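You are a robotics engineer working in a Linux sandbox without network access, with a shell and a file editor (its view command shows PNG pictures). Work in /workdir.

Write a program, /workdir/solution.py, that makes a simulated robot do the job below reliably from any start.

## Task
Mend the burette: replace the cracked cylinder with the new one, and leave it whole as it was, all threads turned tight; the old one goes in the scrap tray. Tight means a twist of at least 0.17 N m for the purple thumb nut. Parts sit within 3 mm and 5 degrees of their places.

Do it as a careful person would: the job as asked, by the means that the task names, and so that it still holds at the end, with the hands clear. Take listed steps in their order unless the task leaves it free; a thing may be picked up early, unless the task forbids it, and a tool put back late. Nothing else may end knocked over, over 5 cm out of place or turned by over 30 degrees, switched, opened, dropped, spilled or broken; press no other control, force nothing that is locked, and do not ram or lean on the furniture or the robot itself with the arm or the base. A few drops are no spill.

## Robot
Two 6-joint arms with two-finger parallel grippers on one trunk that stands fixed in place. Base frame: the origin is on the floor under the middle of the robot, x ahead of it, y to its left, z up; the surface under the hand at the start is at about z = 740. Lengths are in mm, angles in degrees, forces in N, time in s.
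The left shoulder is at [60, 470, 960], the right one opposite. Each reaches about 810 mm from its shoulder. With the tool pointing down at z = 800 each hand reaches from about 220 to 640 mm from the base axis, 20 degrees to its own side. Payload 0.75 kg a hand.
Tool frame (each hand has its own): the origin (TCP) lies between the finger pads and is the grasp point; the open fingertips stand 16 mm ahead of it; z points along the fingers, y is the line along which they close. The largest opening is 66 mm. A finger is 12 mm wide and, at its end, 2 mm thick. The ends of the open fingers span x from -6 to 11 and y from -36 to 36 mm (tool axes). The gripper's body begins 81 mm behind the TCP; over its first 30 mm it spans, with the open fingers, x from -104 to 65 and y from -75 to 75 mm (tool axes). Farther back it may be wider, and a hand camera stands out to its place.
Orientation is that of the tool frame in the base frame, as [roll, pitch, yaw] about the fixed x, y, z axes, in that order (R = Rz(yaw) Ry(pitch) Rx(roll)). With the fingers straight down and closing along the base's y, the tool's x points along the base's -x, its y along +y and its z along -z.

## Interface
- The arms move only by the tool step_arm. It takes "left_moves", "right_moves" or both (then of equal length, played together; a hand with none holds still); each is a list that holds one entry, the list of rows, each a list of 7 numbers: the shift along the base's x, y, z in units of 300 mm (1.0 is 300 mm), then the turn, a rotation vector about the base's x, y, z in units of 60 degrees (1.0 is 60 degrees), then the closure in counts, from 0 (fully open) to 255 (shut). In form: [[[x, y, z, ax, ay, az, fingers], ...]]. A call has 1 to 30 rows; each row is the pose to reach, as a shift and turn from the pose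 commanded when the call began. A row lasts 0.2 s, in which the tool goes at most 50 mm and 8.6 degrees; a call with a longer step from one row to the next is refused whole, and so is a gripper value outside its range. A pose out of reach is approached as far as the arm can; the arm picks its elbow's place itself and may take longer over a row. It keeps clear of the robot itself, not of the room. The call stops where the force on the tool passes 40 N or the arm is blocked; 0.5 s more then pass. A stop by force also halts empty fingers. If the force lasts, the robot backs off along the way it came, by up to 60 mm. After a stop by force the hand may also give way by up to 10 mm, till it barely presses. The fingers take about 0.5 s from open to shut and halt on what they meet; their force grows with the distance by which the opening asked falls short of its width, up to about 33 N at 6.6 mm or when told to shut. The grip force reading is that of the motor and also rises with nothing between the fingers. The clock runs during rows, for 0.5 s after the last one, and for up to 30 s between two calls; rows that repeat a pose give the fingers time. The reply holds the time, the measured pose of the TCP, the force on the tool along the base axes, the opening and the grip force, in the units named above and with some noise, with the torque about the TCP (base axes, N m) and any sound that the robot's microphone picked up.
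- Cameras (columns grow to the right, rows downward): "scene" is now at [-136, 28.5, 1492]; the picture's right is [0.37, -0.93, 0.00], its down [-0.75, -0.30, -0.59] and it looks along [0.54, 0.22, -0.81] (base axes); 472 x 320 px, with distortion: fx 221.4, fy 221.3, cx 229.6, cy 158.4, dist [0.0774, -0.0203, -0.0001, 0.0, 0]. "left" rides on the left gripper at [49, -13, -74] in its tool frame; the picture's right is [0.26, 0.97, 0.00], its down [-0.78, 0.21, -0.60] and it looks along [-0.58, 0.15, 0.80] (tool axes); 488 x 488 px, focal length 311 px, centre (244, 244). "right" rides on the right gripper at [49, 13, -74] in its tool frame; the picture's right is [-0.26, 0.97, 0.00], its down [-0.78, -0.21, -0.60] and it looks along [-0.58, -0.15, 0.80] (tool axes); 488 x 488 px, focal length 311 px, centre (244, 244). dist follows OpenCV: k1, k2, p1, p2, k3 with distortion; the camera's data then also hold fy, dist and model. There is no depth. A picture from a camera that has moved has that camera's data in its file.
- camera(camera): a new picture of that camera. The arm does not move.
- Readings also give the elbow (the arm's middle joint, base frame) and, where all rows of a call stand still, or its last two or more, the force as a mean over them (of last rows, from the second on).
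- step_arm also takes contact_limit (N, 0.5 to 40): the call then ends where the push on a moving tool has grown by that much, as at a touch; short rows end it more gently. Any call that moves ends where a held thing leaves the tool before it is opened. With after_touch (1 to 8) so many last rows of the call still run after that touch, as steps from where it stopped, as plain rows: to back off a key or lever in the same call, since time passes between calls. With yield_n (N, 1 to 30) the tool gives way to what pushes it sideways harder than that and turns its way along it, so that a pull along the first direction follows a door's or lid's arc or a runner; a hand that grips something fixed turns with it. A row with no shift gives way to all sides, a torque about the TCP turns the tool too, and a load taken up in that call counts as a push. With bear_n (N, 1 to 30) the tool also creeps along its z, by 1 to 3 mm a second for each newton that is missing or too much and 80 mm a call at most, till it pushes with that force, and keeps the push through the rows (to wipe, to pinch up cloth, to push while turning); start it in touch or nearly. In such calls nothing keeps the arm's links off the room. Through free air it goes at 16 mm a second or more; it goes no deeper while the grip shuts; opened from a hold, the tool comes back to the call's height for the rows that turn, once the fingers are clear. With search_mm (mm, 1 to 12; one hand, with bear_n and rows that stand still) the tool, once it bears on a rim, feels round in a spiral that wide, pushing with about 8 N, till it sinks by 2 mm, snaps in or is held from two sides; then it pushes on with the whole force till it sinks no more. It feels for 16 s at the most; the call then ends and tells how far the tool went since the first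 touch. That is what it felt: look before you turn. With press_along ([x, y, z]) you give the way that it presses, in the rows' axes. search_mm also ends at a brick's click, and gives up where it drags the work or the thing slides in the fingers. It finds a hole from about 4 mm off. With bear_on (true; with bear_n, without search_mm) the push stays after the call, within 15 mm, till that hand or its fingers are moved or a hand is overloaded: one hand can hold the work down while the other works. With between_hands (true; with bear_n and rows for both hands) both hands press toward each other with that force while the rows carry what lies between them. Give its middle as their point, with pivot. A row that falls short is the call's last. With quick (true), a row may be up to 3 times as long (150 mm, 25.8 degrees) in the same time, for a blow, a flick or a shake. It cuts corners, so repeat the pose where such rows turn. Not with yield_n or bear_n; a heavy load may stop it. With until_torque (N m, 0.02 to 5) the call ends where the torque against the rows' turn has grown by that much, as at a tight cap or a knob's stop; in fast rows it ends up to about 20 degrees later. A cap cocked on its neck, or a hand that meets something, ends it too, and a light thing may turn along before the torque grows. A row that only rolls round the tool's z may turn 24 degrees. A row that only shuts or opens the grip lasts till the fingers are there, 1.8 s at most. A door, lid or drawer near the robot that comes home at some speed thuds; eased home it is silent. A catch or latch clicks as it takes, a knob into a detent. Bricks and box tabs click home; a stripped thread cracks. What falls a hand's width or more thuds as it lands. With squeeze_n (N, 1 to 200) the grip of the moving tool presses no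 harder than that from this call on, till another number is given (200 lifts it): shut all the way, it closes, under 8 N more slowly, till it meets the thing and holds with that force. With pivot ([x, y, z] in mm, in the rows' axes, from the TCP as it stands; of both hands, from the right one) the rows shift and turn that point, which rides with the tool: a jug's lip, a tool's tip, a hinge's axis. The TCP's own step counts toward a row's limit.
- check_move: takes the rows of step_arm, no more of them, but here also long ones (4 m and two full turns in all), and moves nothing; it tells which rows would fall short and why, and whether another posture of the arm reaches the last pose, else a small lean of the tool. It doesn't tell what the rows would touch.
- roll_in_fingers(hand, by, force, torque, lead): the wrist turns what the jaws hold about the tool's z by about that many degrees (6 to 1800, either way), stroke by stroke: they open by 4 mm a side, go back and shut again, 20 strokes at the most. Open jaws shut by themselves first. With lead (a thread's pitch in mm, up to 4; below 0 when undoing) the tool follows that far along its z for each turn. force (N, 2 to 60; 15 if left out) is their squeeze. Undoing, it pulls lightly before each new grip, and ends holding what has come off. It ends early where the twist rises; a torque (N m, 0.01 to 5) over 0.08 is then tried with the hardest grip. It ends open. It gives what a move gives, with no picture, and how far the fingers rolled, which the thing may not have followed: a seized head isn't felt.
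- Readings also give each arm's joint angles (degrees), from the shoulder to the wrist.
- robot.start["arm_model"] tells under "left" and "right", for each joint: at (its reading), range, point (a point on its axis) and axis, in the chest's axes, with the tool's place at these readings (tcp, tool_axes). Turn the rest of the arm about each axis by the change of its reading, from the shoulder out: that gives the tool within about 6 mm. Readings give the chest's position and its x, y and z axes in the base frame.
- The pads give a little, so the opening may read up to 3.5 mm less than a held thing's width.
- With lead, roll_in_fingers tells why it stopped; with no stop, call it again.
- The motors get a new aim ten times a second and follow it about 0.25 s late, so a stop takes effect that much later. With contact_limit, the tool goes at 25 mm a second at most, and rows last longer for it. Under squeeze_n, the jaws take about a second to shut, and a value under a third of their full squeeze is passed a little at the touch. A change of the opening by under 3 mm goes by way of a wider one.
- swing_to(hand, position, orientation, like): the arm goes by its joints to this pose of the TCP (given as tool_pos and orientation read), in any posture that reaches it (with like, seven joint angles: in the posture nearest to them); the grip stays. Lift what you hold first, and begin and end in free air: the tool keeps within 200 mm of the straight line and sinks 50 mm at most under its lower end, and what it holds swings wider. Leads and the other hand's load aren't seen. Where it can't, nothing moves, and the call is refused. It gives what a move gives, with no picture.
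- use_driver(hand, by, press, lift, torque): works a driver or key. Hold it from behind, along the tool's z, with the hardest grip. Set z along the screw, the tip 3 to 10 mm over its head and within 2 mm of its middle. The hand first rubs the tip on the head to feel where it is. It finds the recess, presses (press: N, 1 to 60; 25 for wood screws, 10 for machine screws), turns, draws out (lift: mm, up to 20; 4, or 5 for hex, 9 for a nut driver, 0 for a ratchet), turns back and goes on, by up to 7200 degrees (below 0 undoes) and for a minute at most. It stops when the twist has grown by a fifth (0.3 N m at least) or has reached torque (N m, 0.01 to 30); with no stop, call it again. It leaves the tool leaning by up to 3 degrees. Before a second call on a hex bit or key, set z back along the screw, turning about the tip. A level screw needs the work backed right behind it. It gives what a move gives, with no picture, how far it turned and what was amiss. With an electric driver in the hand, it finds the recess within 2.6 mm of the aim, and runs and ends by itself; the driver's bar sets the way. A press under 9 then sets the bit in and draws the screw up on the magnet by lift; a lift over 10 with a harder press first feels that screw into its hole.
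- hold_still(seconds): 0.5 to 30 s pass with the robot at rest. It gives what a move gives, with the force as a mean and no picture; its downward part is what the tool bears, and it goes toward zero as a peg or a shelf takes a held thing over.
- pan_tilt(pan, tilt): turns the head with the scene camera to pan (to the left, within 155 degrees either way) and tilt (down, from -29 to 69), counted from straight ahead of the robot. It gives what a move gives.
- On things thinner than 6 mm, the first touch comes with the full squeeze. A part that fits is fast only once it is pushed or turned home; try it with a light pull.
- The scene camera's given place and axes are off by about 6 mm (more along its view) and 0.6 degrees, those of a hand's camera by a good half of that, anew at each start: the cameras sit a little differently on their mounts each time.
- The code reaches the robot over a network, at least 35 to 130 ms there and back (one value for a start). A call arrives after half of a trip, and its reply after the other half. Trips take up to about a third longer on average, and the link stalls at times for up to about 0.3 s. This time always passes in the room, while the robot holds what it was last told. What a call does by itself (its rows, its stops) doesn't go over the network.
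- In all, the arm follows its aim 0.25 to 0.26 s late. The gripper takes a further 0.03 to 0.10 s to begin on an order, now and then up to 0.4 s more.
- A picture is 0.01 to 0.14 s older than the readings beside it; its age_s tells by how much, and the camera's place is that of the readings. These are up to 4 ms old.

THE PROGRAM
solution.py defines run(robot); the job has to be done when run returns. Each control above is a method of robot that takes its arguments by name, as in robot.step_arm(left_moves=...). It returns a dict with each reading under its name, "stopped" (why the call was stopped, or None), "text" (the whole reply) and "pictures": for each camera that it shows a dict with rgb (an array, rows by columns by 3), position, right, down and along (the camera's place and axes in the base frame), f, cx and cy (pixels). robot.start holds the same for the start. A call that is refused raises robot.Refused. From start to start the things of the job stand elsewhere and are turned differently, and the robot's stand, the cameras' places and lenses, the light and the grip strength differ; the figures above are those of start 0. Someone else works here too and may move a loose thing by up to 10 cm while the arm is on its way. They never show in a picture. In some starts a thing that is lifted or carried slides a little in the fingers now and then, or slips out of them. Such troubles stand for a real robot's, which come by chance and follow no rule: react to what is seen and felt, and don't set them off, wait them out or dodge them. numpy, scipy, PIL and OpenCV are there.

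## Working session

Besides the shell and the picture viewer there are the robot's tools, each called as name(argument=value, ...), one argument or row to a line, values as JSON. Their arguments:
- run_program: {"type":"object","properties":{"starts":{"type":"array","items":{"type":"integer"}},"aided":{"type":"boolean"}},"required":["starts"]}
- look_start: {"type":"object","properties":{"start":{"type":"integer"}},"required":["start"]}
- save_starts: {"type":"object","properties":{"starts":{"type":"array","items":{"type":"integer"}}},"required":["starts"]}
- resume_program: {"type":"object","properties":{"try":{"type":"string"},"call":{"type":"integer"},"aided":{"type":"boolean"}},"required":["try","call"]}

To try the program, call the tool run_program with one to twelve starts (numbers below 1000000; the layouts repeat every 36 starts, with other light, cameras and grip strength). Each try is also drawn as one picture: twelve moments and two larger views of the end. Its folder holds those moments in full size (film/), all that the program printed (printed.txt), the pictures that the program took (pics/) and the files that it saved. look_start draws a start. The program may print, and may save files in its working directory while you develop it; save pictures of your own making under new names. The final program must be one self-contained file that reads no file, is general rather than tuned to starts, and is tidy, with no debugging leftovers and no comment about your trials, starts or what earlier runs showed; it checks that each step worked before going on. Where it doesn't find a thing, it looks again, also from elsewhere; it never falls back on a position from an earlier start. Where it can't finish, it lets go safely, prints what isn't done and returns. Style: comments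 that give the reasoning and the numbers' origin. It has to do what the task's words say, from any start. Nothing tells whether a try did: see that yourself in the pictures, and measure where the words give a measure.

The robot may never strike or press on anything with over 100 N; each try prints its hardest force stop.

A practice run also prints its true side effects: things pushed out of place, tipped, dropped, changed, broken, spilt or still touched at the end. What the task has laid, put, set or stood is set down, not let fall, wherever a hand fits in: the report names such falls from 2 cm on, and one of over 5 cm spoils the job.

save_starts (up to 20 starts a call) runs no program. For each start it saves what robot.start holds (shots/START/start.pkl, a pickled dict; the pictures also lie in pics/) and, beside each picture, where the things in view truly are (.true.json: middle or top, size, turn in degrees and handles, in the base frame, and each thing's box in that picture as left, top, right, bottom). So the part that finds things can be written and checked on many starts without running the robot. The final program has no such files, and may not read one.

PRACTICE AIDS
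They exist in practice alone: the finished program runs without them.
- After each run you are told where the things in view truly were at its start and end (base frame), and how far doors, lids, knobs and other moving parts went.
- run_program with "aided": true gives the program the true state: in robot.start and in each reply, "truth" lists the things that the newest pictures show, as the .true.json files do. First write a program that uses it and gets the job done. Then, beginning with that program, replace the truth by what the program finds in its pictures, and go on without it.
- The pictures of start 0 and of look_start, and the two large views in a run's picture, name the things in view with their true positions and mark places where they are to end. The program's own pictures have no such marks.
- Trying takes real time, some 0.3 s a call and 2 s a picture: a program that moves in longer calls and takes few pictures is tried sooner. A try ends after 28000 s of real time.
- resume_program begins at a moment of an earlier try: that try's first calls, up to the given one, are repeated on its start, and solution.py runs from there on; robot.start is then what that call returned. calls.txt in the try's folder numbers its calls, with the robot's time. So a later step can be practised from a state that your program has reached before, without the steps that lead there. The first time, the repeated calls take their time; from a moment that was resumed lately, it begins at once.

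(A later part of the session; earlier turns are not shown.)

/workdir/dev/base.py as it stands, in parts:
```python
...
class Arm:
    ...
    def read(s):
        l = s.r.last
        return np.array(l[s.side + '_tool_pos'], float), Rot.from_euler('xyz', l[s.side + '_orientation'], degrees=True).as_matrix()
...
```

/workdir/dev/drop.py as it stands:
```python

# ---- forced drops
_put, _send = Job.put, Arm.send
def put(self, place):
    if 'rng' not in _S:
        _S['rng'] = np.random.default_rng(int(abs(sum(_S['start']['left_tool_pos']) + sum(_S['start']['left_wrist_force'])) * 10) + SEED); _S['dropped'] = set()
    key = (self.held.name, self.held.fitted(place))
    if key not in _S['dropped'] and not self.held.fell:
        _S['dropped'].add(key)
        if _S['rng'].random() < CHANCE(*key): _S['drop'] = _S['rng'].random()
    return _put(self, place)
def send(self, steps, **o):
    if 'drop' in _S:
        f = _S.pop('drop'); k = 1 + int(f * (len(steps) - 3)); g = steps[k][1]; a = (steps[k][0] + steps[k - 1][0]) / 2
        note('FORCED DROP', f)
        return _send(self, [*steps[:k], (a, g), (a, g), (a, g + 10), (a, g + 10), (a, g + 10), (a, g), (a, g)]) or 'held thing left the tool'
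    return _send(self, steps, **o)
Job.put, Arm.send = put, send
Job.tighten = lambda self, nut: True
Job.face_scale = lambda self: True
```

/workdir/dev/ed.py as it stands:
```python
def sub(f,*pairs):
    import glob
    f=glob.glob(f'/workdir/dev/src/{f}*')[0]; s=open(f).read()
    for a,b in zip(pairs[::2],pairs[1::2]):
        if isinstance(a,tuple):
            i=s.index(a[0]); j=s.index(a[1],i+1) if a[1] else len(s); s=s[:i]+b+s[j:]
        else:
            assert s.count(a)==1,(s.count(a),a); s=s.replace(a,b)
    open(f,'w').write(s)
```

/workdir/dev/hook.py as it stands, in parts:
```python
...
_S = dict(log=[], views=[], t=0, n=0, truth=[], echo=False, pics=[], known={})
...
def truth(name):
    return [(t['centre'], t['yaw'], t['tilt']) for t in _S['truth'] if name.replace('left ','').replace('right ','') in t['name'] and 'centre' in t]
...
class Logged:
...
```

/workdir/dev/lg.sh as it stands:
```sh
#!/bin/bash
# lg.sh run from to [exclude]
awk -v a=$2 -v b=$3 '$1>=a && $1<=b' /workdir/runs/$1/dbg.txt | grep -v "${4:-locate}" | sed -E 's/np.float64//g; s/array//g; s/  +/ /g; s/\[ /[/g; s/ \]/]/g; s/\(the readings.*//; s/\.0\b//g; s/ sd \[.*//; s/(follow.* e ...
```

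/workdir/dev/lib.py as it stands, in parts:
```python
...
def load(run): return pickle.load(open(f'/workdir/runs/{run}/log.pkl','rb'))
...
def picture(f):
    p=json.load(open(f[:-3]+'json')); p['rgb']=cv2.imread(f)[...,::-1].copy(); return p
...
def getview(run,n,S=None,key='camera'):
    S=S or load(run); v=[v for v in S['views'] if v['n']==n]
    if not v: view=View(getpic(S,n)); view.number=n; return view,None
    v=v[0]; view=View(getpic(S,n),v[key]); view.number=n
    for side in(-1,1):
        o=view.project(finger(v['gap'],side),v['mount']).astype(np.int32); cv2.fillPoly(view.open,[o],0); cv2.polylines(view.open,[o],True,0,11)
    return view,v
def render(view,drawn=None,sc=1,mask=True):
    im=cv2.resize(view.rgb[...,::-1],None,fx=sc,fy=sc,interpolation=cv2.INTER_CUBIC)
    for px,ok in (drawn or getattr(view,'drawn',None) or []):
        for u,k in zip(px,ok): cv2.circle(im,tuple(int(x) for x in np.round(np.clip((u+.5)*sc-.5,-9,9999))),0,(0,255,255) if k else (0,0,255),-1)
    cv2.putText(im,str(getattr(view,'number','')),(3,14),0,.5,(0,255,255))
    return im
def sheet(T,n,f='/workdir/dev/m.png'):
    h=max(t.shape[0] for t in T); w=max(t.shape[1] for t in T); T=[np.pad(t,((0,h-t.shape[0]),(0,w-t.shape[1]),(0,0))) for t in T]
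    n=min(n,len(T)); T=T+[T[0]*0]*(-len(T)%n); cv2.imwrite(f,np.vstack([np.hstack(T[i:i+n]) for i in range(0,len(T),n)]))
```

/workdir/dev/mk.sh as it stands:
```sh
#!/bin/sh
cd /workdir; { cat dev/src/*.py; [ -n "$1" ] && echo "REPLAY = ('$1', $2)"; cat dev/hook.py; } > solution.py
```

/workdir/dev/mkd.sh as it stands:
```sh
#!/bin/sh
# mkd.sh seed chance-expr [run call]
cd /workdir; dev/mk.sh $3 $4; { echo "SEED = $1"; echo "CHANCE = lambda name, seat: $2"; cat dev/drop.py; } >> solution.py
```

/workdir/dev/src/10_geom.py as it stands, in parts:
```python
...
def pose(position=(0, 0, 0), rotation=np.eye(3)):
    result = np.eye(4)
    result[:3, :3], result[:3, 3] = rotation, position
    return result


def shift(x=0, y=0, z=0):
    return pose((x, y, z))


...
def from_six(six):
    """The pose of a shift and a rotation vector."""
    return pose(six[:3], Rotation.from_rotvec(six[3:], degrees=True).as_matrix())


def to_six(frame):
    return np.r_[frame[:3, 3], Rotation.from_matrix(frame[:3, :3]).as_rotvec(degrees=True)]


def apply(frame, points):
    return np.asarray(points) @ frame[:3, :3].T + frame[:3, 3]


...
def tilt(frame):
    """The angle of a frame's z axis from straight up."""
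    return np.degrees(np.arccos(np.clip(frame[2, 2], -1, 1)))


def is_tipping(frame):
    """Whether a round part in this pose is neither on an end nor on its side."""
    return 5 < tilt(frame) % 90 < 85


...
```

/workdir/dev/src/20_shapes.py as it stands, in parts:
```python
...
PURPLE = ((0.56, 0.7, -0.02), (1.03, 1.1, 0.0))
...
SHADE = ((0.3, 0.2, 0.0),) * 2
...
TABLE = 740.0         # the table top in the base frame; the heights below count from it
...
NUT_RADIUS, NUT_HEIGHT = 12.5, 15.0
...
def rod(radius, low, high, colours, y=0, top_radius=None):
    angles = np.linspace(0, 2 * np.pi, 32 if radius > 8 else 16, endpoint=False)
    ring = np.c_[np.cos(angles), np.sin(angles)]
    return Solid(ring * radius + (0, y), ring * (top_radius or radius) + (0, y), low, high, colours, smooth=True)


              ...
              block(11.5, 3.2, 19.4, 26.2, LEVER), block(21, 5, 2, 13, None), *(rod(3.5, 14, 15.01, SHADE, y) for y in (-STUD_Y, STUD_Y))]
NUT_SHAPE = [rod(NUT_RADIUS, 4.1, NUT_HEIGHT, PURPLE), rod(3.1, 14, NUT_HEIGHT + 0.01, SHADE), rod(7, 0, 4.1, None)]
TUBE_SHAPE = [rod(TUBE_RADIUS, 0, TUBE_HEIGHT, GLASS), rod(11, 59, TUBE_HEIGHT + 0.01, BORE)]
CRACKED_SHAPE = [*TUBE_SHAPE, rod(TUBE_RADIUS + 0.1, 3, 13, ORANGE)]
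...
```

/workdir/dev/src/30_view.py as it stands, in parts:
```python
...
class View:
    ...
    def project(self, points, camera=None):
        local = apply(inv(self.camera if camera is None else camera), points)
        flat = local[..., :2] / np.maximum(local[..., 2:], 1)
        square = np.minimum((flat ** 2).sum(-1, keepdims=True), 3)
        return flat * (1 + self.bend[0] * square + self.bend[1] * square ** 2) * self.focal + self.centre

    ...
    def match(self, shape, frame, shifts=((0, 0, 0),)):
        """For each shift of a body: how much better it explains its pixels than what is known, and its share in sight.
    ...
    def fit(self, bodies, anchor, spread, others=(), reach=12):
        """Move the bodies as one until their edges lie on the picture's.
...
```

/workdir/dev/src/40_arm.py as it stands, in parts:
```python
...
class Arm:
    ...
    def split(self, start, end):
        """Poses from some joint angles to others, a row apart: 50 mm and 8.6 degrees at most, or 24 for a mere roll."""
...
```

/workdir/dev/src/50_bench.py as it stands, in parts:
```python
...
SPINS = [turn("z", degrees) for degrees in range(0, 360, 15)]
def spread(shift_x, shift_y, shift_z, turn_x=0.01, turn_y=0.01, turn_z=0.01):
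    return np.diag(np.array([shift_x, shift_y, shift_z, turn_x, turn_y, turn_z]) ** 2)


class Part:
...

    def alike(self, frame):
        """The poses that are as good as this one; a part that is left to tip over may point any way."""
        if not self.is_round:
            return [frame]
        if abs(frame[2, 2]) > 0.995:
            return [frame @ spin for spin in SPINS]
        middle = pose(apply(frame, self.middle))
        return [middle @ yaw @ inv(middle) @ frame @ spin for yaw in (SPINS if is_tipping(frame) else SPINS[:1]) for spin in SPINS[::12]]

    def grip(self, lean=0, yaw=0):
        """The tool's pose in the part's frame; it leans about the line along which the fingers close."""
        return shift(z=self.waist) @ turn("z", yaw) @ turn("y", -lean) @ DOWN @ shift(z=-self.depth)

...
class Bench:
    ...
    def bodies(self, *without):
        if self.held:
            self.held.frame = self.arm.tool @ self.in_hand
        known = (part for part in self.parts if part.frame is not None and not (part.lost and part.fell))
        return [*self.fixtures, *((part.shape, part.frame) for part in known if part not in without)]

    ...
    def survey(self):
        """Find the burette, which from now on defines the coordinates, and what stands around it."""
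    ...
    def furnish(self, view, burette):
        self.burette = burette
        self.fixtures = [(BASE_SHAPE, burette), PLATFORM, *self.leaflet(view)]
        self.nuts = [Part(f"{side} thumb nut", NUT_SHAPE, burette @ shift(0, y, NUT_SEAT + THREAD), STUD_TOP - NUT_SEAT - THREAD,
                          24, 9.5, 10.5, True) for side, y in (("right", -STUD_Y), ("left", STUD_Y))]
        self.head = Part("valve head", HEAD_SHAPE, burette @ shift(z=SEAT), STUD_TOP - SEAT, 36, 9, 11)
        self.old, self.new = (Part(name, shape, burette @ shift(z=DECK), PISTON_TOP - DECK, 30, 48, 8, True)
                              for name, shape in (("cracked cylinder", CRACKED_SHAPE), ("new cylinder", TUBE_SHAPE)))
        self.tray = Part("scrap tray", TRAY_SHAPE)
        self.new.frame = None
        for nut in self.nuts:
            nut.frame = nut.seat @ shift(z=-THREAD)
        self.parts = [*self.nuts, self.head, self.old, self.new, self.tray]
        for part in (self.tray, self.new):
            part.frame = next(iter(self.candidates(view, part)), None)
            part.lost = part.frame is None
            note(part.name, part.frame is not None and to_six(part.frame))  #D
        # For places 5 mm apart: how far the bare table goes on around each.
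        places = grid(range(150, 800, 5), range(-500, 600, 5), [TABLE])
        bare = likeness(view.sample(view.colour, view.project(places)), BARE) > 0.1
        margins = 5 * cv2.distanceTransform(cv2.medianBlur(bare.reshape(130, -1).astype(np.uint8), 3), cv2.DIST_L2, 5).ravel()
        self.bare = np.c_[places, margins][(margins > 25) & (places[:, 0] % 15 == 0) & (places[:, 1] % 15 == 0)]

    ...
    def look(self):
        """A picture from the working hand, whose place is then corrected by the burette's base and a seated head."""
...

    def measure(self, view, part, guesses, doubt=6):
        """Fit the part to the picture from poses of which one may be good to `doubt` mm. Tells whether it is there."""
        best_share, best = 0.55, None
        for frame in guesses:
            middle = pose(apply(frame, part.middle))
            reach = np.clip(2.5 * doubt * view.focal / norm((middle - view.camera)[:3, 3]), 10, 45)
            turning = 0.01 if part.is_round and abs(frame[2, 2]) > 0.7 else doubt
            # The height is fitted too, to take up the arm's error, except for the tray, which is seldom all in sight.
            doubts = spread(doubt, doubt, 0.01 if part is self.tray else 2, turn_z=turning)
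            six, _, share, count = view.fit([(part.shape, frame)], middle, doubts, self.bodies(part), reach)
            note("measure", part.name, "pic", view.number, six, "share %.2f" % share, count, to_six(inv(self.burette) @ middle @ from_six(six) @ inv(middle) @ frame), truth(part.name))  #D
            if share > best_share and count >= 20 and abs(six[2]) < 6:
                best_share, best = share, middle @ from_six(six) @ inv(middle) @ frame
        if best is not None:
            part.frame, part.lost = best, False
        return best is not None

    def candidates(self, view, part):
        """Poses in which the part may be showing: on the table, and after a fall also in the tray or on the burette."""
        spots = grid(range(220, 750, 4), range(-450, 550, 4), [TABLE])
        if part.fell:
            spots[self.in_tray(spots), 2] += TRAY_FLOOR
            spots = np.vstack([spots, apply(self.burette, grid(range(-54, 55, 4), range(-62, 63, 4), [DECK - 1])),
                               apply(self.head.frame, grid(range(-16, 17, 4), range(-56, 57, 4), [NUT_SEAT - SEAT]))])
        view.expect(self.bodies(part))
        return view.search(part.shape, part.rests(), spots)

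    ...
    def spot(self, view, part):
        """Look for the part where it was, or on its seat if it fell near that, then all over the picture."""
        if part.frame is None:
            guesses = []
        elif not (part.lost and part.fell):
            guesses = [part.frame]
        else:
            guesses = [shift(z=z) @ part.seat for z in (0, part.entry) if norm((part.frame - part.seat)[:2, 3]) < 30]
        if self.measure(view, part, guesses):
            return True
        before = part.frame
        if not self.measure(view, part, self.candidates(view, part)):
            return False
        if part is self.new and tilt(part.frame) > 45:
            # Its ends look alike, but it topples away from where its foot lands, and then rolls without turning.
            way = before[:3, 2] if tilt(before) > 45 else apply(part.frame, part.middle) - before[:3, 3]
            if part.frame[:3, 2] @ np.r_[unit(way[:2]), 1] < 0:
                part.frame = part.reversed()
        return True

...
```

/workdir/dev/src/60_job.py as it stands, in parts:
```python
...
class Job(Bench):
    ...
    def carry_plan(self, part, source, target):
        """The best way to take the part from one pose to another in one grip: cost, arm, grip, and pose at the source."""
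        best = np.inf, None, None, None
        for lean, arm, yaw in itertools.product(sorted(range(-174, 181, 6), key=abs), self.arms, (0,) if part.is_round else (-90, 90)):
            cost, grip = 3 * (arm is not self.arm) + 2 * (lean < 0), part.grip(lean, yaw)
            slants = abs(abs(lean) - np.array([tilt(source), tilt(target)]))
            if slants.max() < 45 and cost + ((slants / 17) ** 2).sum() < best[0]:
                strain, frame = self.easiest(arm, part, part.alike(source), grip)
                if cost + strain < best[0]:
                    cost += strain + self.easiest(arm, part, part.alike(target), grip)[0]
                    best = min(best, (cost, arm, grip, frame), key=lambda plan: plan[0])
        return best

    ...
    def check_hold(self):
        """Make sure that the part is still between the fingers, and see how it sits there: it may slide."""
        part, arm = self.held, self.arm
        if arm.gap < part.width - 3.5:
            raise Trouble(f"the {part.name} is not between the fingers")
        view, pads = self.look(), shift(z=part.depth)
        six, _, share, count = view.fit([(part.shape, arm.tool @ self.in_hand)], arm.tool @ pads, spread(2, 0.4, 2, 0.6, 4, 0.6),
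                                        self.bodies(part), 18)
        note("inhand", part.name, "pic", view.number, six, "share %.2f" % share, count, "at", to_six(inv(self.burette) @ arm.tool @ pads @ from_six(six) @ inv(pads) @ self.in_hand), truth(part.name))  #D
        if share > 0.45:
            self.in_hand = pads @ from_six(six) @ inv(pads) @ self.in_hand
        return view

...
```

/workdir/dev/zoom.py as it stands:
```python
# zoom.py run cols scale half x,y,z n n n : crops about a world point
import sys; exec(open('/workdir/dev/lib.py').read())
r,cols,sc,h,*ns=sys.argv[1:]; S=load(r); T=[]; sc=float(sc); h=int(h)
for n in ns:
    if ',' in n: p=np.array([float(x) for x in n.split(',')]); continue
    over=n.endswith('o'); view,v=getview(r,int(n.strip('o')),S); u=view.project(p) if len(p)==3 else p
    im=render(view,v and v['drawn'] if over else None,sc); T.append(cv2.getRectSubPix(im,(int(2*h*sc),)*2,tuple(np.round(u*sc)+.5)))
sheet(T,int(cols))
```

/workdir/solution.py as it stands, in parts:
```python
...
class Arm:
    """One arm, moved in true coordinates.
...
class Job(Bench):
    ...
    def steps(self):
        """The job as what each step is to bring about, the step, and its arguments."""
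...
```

```bash
cd /workdir && cat > dev/drops.py <<'E'
import sys,re,glob
def cl(s): return re.sub(r' +',' ',s.replace('np.float64','').replace('array','').replace('.0,',',')).replace('[ ','[')
for f in sorted(glob.glob(f'/workdir/runs/{sys.argv[1]}*/dbg.txt')):
    print('==',f.split('/')[3]); on=False; last=None
    for l in open(f):
        w=l.split()
        if len(w)<3: continue
        if 'FORCED' in l or 'left the tool' in l and 'REPLY' in l: on=True; first=True; print(w[0],'DROP')
        elif on and w[2]=='measure':
            m=re.match(r'(\d+) \S+ measure (.*) pic (\d+) \[(.*?)\] share (\S+) (\d+) \[(.*?)\] (.*)',l)
            if first and float(m[5])>.55: print('  ',m[1],m[2],'pic',m[3],m[5],m[6],[round(float(x)) for x in m[7].split()],cl(m[8])); first=False
        elif on and w[2] in('route','TROUBLE') and 'left the tool' not in l:
            t=cl(' '.join(w[2:]))[:int(sys.argv[2]) if len(sys.argv)>2 else 100]
            if t[:30]!=last: print('  ',w[0],t)
            last=t[:30]
        elif on and w[2]=='put': print('  ',w[0],cl(' '.join(w[2:])))
        elif w[2]=='nut' or w[2]=='undo': on=False
E
python3 dev/drops.py 023 70 | grep -v "route\| put " 
```

```text
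== 023_start21
127 DROP
   135 cracked cylinder pic 47 0.61 11 [-49, -61, 15, 23, 88, -23] [([445, 168, 815.0], -76, 12)]
   138 TROUBLE the cracked cylinder is not where it was
== 023_start24
88 DROP
   92 left thumb nut pic 31 1.00 60 [0, 44, 109, 0, 0, 0] [([450, 164, 856.0], -6, 0), ([322, 207, 747.0], 136, 0)]
232 DROP
   236 valve head pic 78 0.97 89 [-77, 242, 0, 0, 0, -1] [([373, 362, 753.0], -90, 0)]
269 DROP
   283 left thumb nut pic 96 0.95 40 [-2, 147, 0, 0, 0, 0] [([448, 266, 747.0], -170, 0), ([322, 207, 747.0], 136, 0)]
   308 TROUBLE the left thumb nut does not lie as it seemed to
   312 TROUBLE the left thumb nut does not lie as it seemed to
   316 TROUBLE the left thumb nut does not lie as it seemed to
   320 TROUBLE the left thumb nut does not lie as it seemed to
== 023_start26
169 DROP
   221 TROUBLE the new cylinder does not go down to its seat
   245 new cylinder pic 83 0.78 145 [0, 0, 28, 0, 0, -75] [([450, 20, 798.0], 61, 0)]
256 DROP
   260 valve head pic 87 0.96 89 [-3, 244, 0, 0, 0, -3] [([446, 264, 753.0], -93, 0)]
347 DROP
   351 right thumb nut pic 109 1.03 40 [-148, -11, 0, 0, 0, 0] [([450, 64, 856.0], -178, 0), ([303, 8, 747.0], -121, 0)]
   354 TROUBLE the right thumb nut does not lie as it seemed to
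   364 TROUBLE the right thumb nut does not lie as it seemed to
== 023_start28
46 DROP
   51 right thumb nut pic 17 1.00 33 [-140, 59, 0, 0, 0, 0] [([450, 214, 850.0], -90, 0), ([311, 229, 747.0], 135, 0)]
141 DROP
   155 new cylinder pic 54 1.00 51 [135, -127, 16, -68, 70, 68] [([587, 73, 755.0], -2, 90)]
   155 TROUBLE no grip on the new cylinder is free and in reach
   156 TROUBLE no grip on the new cylinder is free and in reach
   157 TROUBLE no grip on the new cylinder is free and in reach
   158 TROUBLE no grip on the new cylinder is free and in reach
== 023_start30
110 DROP
   114 valve head pic 38 0.97 95 [-110, 218, -1, 0, 0, 3] [([339, 388, 753.0], -87, 0)]
124 DROP
   128 cracked cylinder pic 42 0.93 94 [0, 0, 28, 0, 0, 0] [([450, 170, 798.0], -94, 0)]
205 DROP
   219 left thumb nut pic 76 1.00 32 [-2, 159, 15, -1, 180, 0] [([446, 329, 747.0], -142, 0), ([311, 223, 747.0], 133, 0)]
   244 TROUBLE the left thumb nut does not lie as it seemed to
   258 TROUBLE the left thumb nut does not lie as it seemed to
   262 TROUBLE the left thumb nut does not lie as it seemed to
   266 TROUBLE the left thumb nut does not lie as it seemed to
== 023_start31
107 DROP
   111 valve head pic 38 0.98 97 [-30, 210, 0, 0, 0, -8] [([422, 328, 753.0], -98, 0)]
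157 DROP
   171 new cylinder pic 59 0.93 86 [41, -255, 1, 0, 0, 0] [([489, -135, 770.0], 93, 0)]
275 DROP
   289 left thumb nut pic 93 1.00 42 [-132, 74, 0, 0, 0, 0] [([319, 193, 747.0], 125, 0), ([303, 105, 747.0], 135, 0)]
320 DROP
   324 right thumb nut pic 106 1.00 32 [-148, -17, 15, 0, 180, 0] [([450, 164, 856.0], -174, 0), ([302, 105, 747.0], 139, 0)]
```

```bash
cd /workdir && dev/lg.sh 023_start26 166 182 "locate\|follow" 170; dev/lg.sh 023_start24 283 309 "locate\|follow\|search" 150 | cut -c1-130;  python3 dev/zoom.py 023_start24 4 3 55 448,266,750 96 97 98 99 $(grep "measure left" runs/023_start24/dbg.txt | awk '{print $8}' | uniq | tail -6 | head -4)
```

```text
168 337s measure new cylinder pic 56 [-0.0 -0.2 -0.0 0. -0. 0.] share 0.7 185 [-50.1 122.0 -0.2 0. -0. -44.7] [([400, 142, 770], 99, 0)]
169 339s put new cylinder 1.6 [447.7 8.3 768.]
169 339s FORCED DROP 0.02
170 342s TROUBLE the left arm was stopped: held thing left the tool
171 344s put new cylinder 1.6 [447.7 8.3 768.]
173 348s inhand new cylinder pic 57 [1.2 0.0 4.4 0.0 3.2 -0.0] share 0.3 66 at [-0.3 5.3 69.3 2.2 2.7 -74.9] [([450, 24, 834], 65, 0)]
176 351s inhand new cylinder pic 58 [-0.6 0.3 -0.1 0.2 2.5 -0.0] share 0.3 62 at [-0.2 1.5 56.3 1.3 2.3 -75.0] [([450, 21, 816], 64, 1)]
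177 351s inhand new cylinder pic 59 [-0.5 0.1 0.8 0.0 3.5 -0.0] share 0.3 65 at [-0.4 2.1 55.4 2.1 3.0 -75.0] [([450, 21, 816], 64, 1)]
179 354s inhand new cylinder pic 60 [-1.1 -0.0 -4.1 -0.2 1.6 0.0] share 0.3 66 at [0.2 0.5 52.6 1.2 1.1 -75.0] [([450, 20, 808], 64, 1)]
181 357s inhand new cylinder pic 61 [-4.1 -0.1 -2.4 -0.0 1.1 -0.0] share 0.2 34 at [1.7 -5.1 40.8 0.3 0.1 -74.9] [([451, 20, 798], 64, 1)]
283 531s measure left thumb nut pic 96 [0.0 -0.9 -0.3 -0. -0. 0.] share 0.9 40 [-1.7 146.6 -0.3 0. 0. 0.1] [([448, 266, 747], -170
283 531s measure left thumb nut pic 96 [-2.0 -1.5 0.2 -0. -0. 0.] share 0.9 30 [0.1 146.0 15.2 -0.2 180. 0.] [([448, 266, 747], -1
283 531s measure left thumb nut pic 96 [0.8 -0.7 -0.0 -0. 0. -0.4] share 0.6 14 [-10.4 146.8 12.4 0.2 90. -0.2] [([448, 266, 747],
283 531s measure left thumb nut pic 96 [-0.1 -0.3 0.1 -0. 0. -2.9] share 0.5 10 [-11.2 145.2 12.6 -9.6 89.6 9.6] [([448, 266, 747]
283 531s measure left thumb nut pic 96 [0.8 -1.0 -0.2 0. 0. 2.1] share 0.6 16 [-9.3 150.9 12.2 21.6 88.0 -21.6] [([448, 266, 747],
283 531s measure left thumb nut pic 96 [0.7 -1.5 0. 0. 0. 1.5] share 0.7 18 [-8. 152.5 12.5 33.8 85.3 -33.8] [([448, 266, 747], -1
283 531s route left thumb nut [(inf, None, None, ([280.12, 51.9])), ((22.1), 'left', 144, ([419.86, 245.6])), (inf, None, None, ([
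286 543s measure left thumb nut pic 97 [-2.2 0.5 3.7 -0. 0. -0.] share 1.0 52 [-2.1 146.5 19.0 127.4 -127.0 -0.] [([448, 266, 747]
286 543s measure left thumb nut pic 97 [-2.1 0.5 0.8 -0. 0. -0.] share 1.0 64 [-2.0 146.6 1.0 0. 0. 90.1] [([448, 266, 747], -170,
288 545s measure left thumb nut pic 98 [0.2 0.3 0.7 -0. 0. 0.] share 1.0 64 [-1.8 146.9 19.8 127.4 -127.0 -0.] [([448, 266, 747], 
288 545s measure left thumb nut pic 98 [0.2 0.3 -3.0 -0. 0. 0.] share 1.0 81 [-1.8 146.9 0.9 0. 0. 90.1] [([448, 266, 747], -170, 
291 549s measure left thumb nut pic 99 [-0.0 0.9 -0.0 -0. 0. 0.] share 1.0 56 [-1.9 147.8 19.7 127.4 -127.0 0.] [([448, 266, 747],
291 549s measure left thumb nut pic 99 [-0.0 0.9 -3.9 -0. 0. 0.] share 1.0 75 [-1.9 147.8 0.8 0. 0. 90.1] [([448, 266, 747], -170,
292 553s put left thumb nut 7.8 [420.1 264.4 754.9]
294 560s inhand left thumb nut pic 100 [-0.3 0.1 0.7 -0. -0.3 -0.0] share 1.0 40 at [-7.4 155.6 88.2 77.2 76.4 -64.9] [([443, 265,
294 560s measure right thumb nut pic 100 [0.7 0.3 -0.0 0. 0. 0.] share 1.0 32 [-127.6 87.5 0.4 -0. -0. -90.] [([443, 265, 826], 1,
297 563s inhand left thumb nut pic 101 [-0.2 0.0 0.2 -0.0 -0.0 -0.0] share 0.8 37 at [-4.2 157.6 23.6 76.9 75.9 -64.3] [([446, 267
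299 566s inhand left thumb nut pic 102 [0.2 -0.0 -0.2 0. 0.9 -0.0] share 0.9 41 at [-3.6 158.2 15.2 77.9 76.5 -63.9] [([446, 267, 
303 574s measure left thumb nut pic 103 [1.3 -0.6 -0.3 -0. 0. -0.2] share 0.8 17 [-0.4 160.5 12.1 69.3 69.2 -69.3] [([449, 269, 75
303 574s measure left thumb nut pic 103 [1.0 -0.5 -0.2 -0. 0. 6.5] share 0.9 14 [-2.1 141.6 12.3 -63.1 73.0 63.1] [([449, 269, 753
303 574s measure left thumb nut pic 103 [1.4 -0.0 -0.3 -0. 0. -2.3] share 1.0 19 [-0.7 141.9 12.1 -67.6 70.3 67.6] [([449, 269, 75
303 574s measure left thumb nut pic 103 [0.8 -1.6 -0.0 0. 0. 3.3] share 0.7 14 [0.9 159.3 12.4 77.6 63.4 -77.6] [([449, 269, 753],
303 574s measure left thumb nut pic 103 [1.2 -0.1 -0.0 0. 0. -2.6] share 0.7 16 [-2.6 160.7 12.4 59.9 74.7 -59.9] [([449, 269, 753
303 574s measure left thumb nut pic 103 [0.7 -0.2 -0.0 0. -0. 5.7] share 0.4 11 [-4.9 142.6 12.4 -51.2 79.0 51.2] [([449, 269, 753
305 579s measure left thumb nut pic 104 [1.1 -0.0 -0.1 0. -0. -1.2] share 0.9 20 [-0.8 142.0 12.3 -68.5 69.7 68.5] [([449, 269, 75
305 579s measure left thumb nut pic 104 [1.0 -0.4 -0.0 0. -0. -2.0] share 0.7 20 [-0.4 160.6 12.4 70.6 68.3 -70.6] [([449, 269, 75
305 579s measure left thumb nut pic 104 [0.7 0.1 -0.0 -0. 0. -10.6] share 0.8 17 [-0.3 142.2 12.4 -72.6 67.0 72.6] [([449, 269, 75
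305 579s measure left thumb nut pic 104 [0.7 -0.3 -0.1 0. 0. -9.2] share 0.6 14 [-2.0 160.7 12.3 64.8 72. -64.8] [([449, 269, 753]
305 579s measure left thumb nut pic 104 [1.1 -0.3 -0.1 -0. 0. 6.7] share 0.9 18 [-2.0 141.7 12.3 -63.2 72.9 63.2] [([449, 269, 753
305 579s measure left thumb nut pic 104 [1.1 -1.0 -0.1 -0. 0. 4.6] share 0.8 22 [0.9 159.9 12.3 76.7 64.1 -76.7] [([449, 269, 753]
305 579s route left thumb nut [((15.8), 'left', 48, ([284.14, 58.5])), ((14.4), 'left', 48, ([419.98, 253.3])), ((15.4), 'left', 4
308 586s measure left thumb nut pic 105 [-0.8 -0.2 -1.6 -0. 0. 0.4] share 0.8 25 [-1.6 141.7 10.7 -68.8 69.5 68.8] [([449, 269, 75
308 586s measure left thumb nut pic 105 [-0.8 -0.3 -1.6 -0. 0. 0.2] share 0.9 30 [-1.4 160.8 10.6 68.6 -69.6 68.6] [([449, 269, 75
308 586s TROUBLE the left thumb nut does not lie as it seemed to
309 588s route left thumb nut [(inf, None, None, ([284.14, 58.5])), (inf, None, None, ([419.98, 253.3])), (inf, None, None, ([284.
```

View /workdir/dev/m.png

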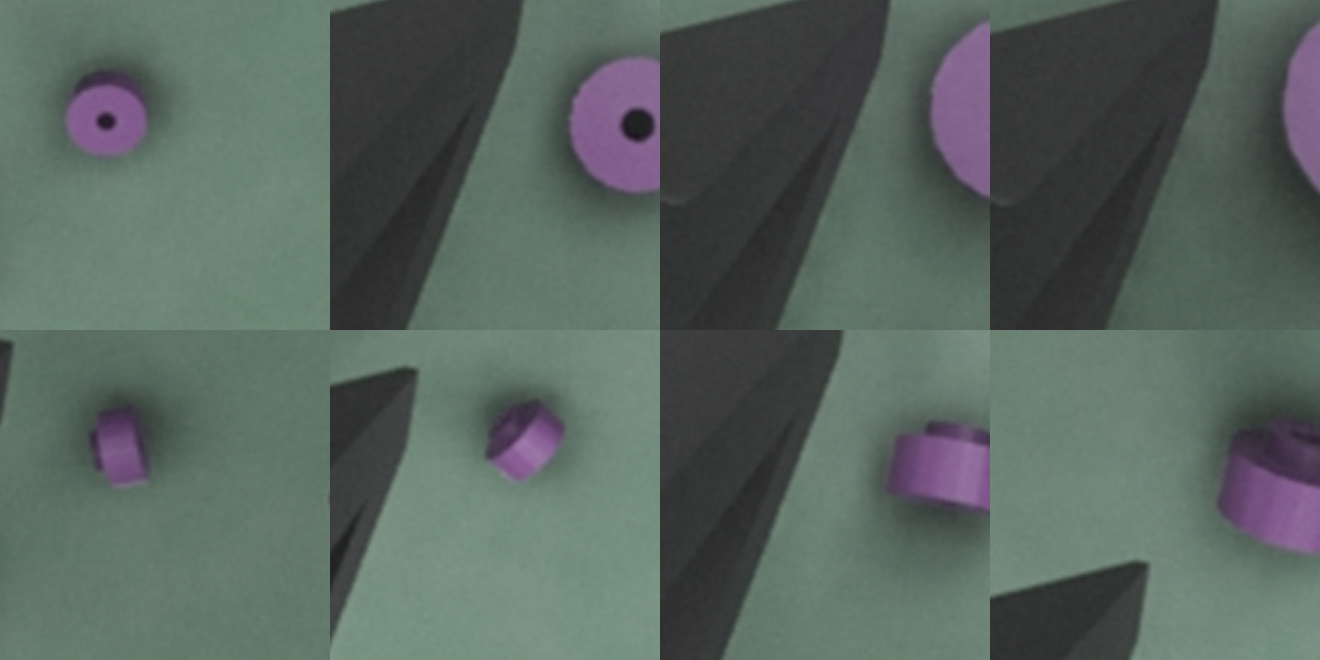

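```bash
cd /workdir && python3 - <<'E'
exec(open('dev/ed.py').read())
sub('20',("NUT_SHAPE = ","TUBE_SHAPE"),"NUT_SHAPE = [rod(NUT_RADIUS, 4.1, NUT_HEIGHT, PURPLE), rod(7, 0, 4.1, PURPLE), rod(3.1, -0.01, NUT_HEIGHT + 0.01, SHADE)]\n",
"rod(11, 59, TUBE","rod(11, -0.01, TUBE")
sub('50',
("    def alike(","    def grip("),'''    def alike(self, frame, is_goal=True):
        """The poses that are as good as this one. A part that is to be left to tip over may point any way."""
        if not self.is_round:
            return [frame]
        if is_goal and is_tipping(frame):
            middle = pose(apply(frame, self.middle))
            return [middle @ yaw @ inv(middle) @ frame @ spin for yaw in SPINS for spin in SPINS[::12]]
        return [frame @ spin for spin in (SPINS if abs(frame[2, 2]) > 0.7 else SPINS[::12])]

''',
("    def measure(","    def candidates"),'''    def measure(self, view, part, guesses, doubt=6):
        """Fit the part to the picture from poses of which one may be good to `doubt` mm. Tells whether it is there."""
        fits = []
        for frame in guesses:
            middle = pose(apply(frame, part.middle))
            reach = np.clip(2.5 * doubt * view.focal / norm((middle - view.camera)[:3, 3]), 10, 45)
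            # The height takes up the arm's error, but the tray is seldom all in sight. What fell may be cocked.
            rising = 0.01 if part is self.tray else 2
            cocking = 5 if part.fell and frame[2, 2] > 0.7 and (part is self.head or frame[2, 3] > TABLE + 20) else 0.01
            turning = 0.01 if part.is_round and abs(frame[2, 2]) > 0.7 else doubt
            six, _, share, count = view.fit([(part.shape, frame)], middle, spread(doubt, doubt, rising, cocking, cocking, turning),
                                            self.bodies(part), reach)
            note("measure", part.name, "pic", view.number, six, "share %.2f" % share, count, to_six(inv(self.burette) @ middle @ from_six(six) @ inv(middle) @ frame), truth(part.name))  #D
            if share > 0.6 and count >= 16 and abs(six[2]) < 6:
                fits.append((count * (3 - 2 / share), middle @ from_six(six) @ inv(middle) @ frame))  # a missed point counts double
        if fits:
            part.frame, part.lost = max(fits, key=lambda fit: fit[0])[1], False
        return bool(fits)

''',
"for z in (0, part.entry) if","for z in np.linspace(0, part.entry, 4) if")
sub('60',"part.alike(source)","part.alike(source, False)",
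("        view, pads = self.look()","        return view\n"),'''        view, pads, best = self.look(), shift(z=part.depth), 0.45
        for in_hand in [self.in_hand @ shift(z=-slid) for slid in (0, 5, 10, 15)]:
            six, _, share, count = view.fit([(part.shape, arm.tool @ in_hand)], arm.tool @ pads, spread(2, 0.4, 2, 0.6, 4, 0.6),
                                            self.bodies(part), 18)
            note("inhand", part.name, "pic", view.number, six, "share %.2f" % share, count, "at", to_six(inv(self.burette) @ arm.tool @ pads @ from_six(six) @ inv(pads) @ in_hand), truth(part.name))  #D
            if share > best:
                best, self.in_hand = share, pads @ from_six(six) @ inv(pads) @ in_hand
            if best > 0.65:
                break
''')
E
cat >> dev/lib.py <<'E'
def stage(run,pic,S=None):
    """Job with the burette from the log and parts at their true places at that picture."""
    S=S or load(run); e=_S['echo']; _S['echo']=False; _S['mute']=True; job=Job(Logged(None,(run,0))); ov=getview('',1,S)[0]; job.overview=lambda pan:ov
    for a in job.arms: a.move=lambda *a,**k:None
    job.survey(); view,v=getview('',pic,S); job.arm=job.arms[v['side']=='right']
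    for m in re.finditer(r'measure (.*?) pic (\d+) \[.*?\] share (\S+) (\d+) \[(.*?)\]',open(f'/workdir/runs/{run}/dbg.txt').read()):
        if int(m[2])<pic and float(m[3])>.7 and int(m[4])>19: next(p for p in job.parts if p.name==m[1]).frame=job.burette@from_six(np.array(m[5].split(),float))
    _S['echo']=e; return job,view
E
cat > dev/an26.py <<'E'
import sys; exec(open('/workdir/dev/lib.py').read()); L=[]
def note(*a):
    if a[0]=='measure': L.append('%s/%d:z%d,t%d'%(a[5][6:],a[6],a[7][2],tilt(from_six(a[7]))))
T=[]
for run,k,pics in(('023_start21',3,[44,45,46,47]),('023_start24',1,[96,97,98,99,103,104,105,106]),('023_start30',1,[76,77,78]),('023_start31',0,[106]),('023_start28',4,[54]),('021_start9',3,[48,49,50])):
    S=load(run); job,_=stage(run,pics[0],S); part=job.parts[k]
    for n in pics:
        view,_=getview('',n,S); part.fell=part.lost=True; part.frame=shift(z=30)@part.seat; t=_time.time(); L.clear(); ok=job.spot(view,part)
        print(run,n,ok,apply(part.frame,part.middle).round(),part.frame[:3,2],'%.1fs'%(_time.time()-t),*[l for l in L if l[:3]>'0.4'])
        if k>2: view.drawn=view.drawn[1:3] if k==3 else view.drawn[-6:-5]; T.append(cv2.getRectSubPix(render(view,sc=2),(360,360),tuple(view.project(apply(part.frame,part.middle))*2)))
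sheet(T,4)
E
python3 dev/an26.py
```

```text
023_start21 44 True [441. 172. 798.] [-0.  0.  1.] 0.5s 0.78/200:z28,t0 0.77/198:z28,t0 0.56/145:z30,t2
023_start21 45 True [437. 168. 812.] [-0.19 -0.07  0.98] 0.2s 0.50/45:z30,t9 0.94/94:z42,t11 0.92/96:z45,t12 0.91/92:z48,t12
023_start21 46 True [435. 170. 815.] [-0.19 -0.08  0.98] 0.2s 0.89/89:z41,t11 0.94/90:z45,t12 0.91/91:z48,t12
023_start21 47 True [435. 169. 815.] [-0.19 -0.06  0.98] 0.2s 0.91/86:z41,t12 0.93/90:z45,t11 0.72/71:z50,t12
023_start24 96 True [424. 253. 749.] [-0.  0.  1.] 1.8s 0.98/42:z0,t0 0.88/36:z15,t179 0.62/16:z12,t90 0.50/15:z12,t90 0.58/19:z12,t90
023_start24 97 True [424. 253. 751.] [0. 0. 1.] 1.4s 1.00/65:z1,t0 1.00/64:z18,t179
023_start24 98 True [424. 253. 750.] [0. 0. 1.] 2.7s 1.00/81:z0,t0 0.97/78:z19,t179
023_start24 99 True [424. 254. 750.] [0. 0. 1.] 13.1s 0.86/65:z19,t179 1.00/75:z0,t0 1.00/75:z0,t0 0.86/65:z19,t179
023_start24 103 True [425. 258. 752.] [ 0.04  1.   -0.  ] 1.9s 0.77/17:z12,t90 0.89/24:z12,t90 0.75/18:z12,t90 0.69/20:z12,t90
023_start24 104 True [425. 258. 752.] [0.02 1.   0.  ] 2.3s 0.76/22:z12,t90 0.94/29:z12,t89 0.65/17:z12,t90 0.94/29:z12,t89 0.84/26:z12,t89
023_start24 105 True [424. 258. 751.] [ 0.03  1.   -0.  ] 1.4s 1.00/37:z10,t90 1.00/41:z10,t90 1.00/38:z10,t90 0.83/30:z11,t90 0.83/30:z11,t90 0.88/37:z11,t90
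023_start24 106 True [425. 258. 752.] [0.02 1.   0.  ] 8.8s 0.66/44:z11,t90 0.83/60:z11,t89 0.64/43:z11,t90 0.66/44:z11,t90 0.85/61:z11,t89
023_start30 76 True [437. 315. 749.] [-0.  0.  1.] 2.0s 0.98/42:z0,t0 0.90/36:z15,t179 0.52/14:z12,t90 0.61/17:z12,t89 0.55/16:z12,t89 0.64/18:z12,t89
023_start30 77 True [436. 316. 750.] [-0.  0. -1.] 1.8s 1.00/69:z19,t179 1.00/69:z19,t179 1.00/69:z1,t0 1.00/69:z1,t0
023_start30 78 True [437. 317. 751.] [0. 0. 1.] 11.8s 1.00/97:z20,t179 1.00/98:z1,t0 1.00/98:z1,t0 1.00/97:z20,t179
023_start31 106 True [299. 105. 749.] [-0.  0.  1.] 1.0s 1.02/42:z0,t0 0.85/34:z15,t179 0.54/15:z12,t90 0.52/14:z12,t89 0.50/13:z12,t90
023_start28 54 True [590.  86. 756.] [-0.04 -1.   -0.  ] 4.0s 1.00/50:z15,t89 0.98/51:z15,t90 0.71/41:z15,t90 0.69/40:z15,t89 0.80/35:z15,t90 0.75/33:z15,t89
021_start9 48 True [443. -81. 798.] [-0.01 -0.01  1.  ] 0.2s 0.91/92:z27,t0 0.83/83:z31,t1 0.53/54:z40,t3
021_start9 49 True [442. -81. 799.] [ 0.   -0.01  1.  ] 0.2s 0.97/86:z28,t0 0.94/89:z32,t0 0.65/63:z40,t4
021_start9 50 True [442. -81. 799.] [-0.01  0.    1.  ] 0.2s 0.95/93:z28,t0 0.92/93:z31,t1 0.62/64:z39,t2
```

View /workdir/dev/m.png

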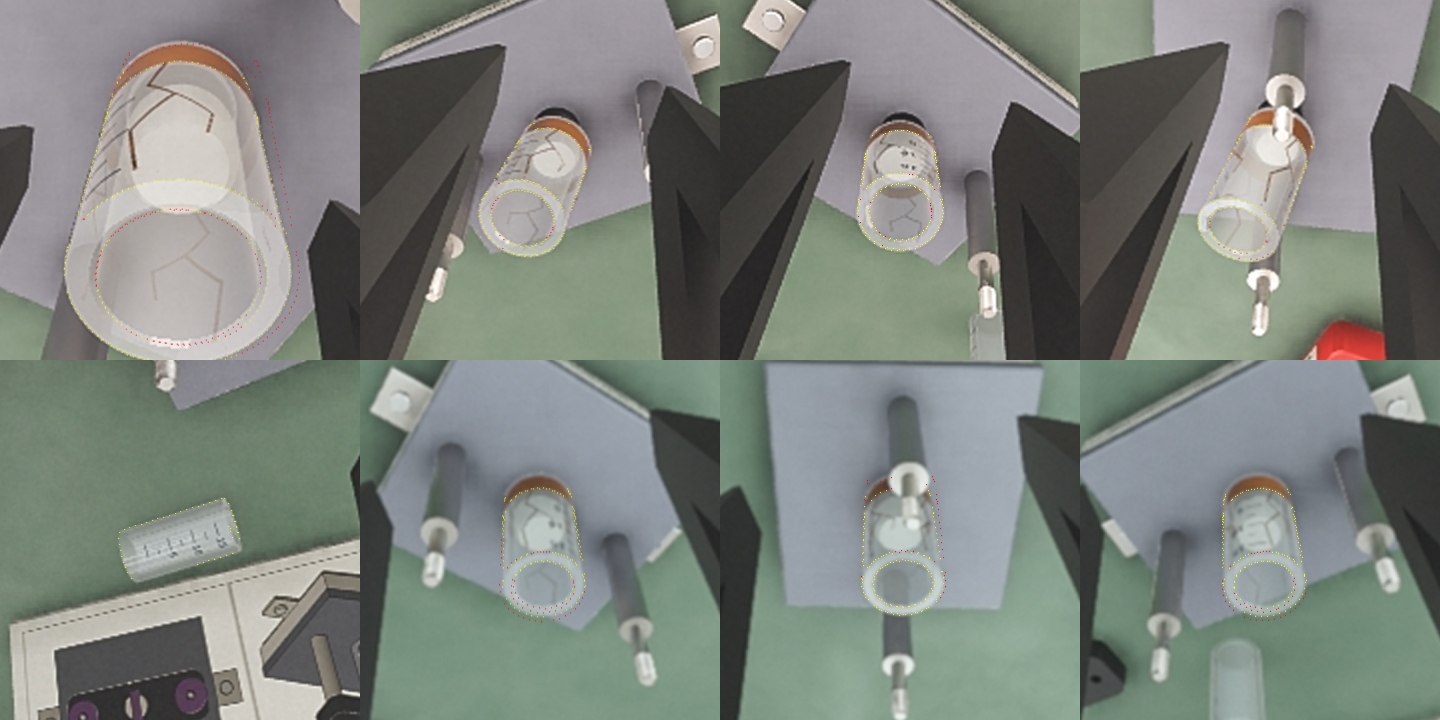

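```bash
cd /workdir && python3 - <<'E'
exec(open('dev/ed.py').read())
sub('50',"""                fits.append((count * (3 - 2 / share), middle @ from_six(six) @ inv(middle) @ frame))  # a missed point counts double
""","""                # Against a guess speak the points that were missed, and having to lift the part off what it rests on.
                fits.append((count * (3 - 2 / share) - six[2] ** 2, middle @ from_six(six) @ inv(middle) @ frame))
""","(SPINS if abs(frame[2, 2]) > 0.7 else SPINS[::12])]","SPINS]")
exec(open('/workdir/dev/lib.py').read())
view,_=getview('023_start28',54); print(view.project(np.array([(590,116,756),(590,56,756)])))
E
cat >> dev/drop.py <<'E'
def send(self, steps, **o):
    if 'drop' in _S:
        f = _S.pop('drop'); k = 1 + int(f * (len(steps) - 3)); g = steps[k][1]; a = (steps[k][0] + steps[k - 1][0]) / 2
        note('FORCED DROP', f)
        if k > 3: a = a + (0, -2, 0, _S['rng'].choice([-1, 1]) * _S['rng'].uniform(30, 70), 0, 0)
        return _send(self, [*steps[:k], (a, g), (a, g), (a, g + 10), (a, g + 10), (a, g + 10), (a, g), (a, g)]) or 'held thing left the tool'
    return _send(self, steps, **o)
Arm.send = send
E
dev/mkd.sh 1 "0 if 'head' in name or ('nut' in name and not seat) else 0.8"; sed -i "s/_S\['drop'\] = _S\['rng'\].random()/_S['drop'] = 0.5 + 0.45 * _S['rng'].random()/" solution.py
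```

```text
[[275.94 265.19]
 [225.65 282.45]]
```

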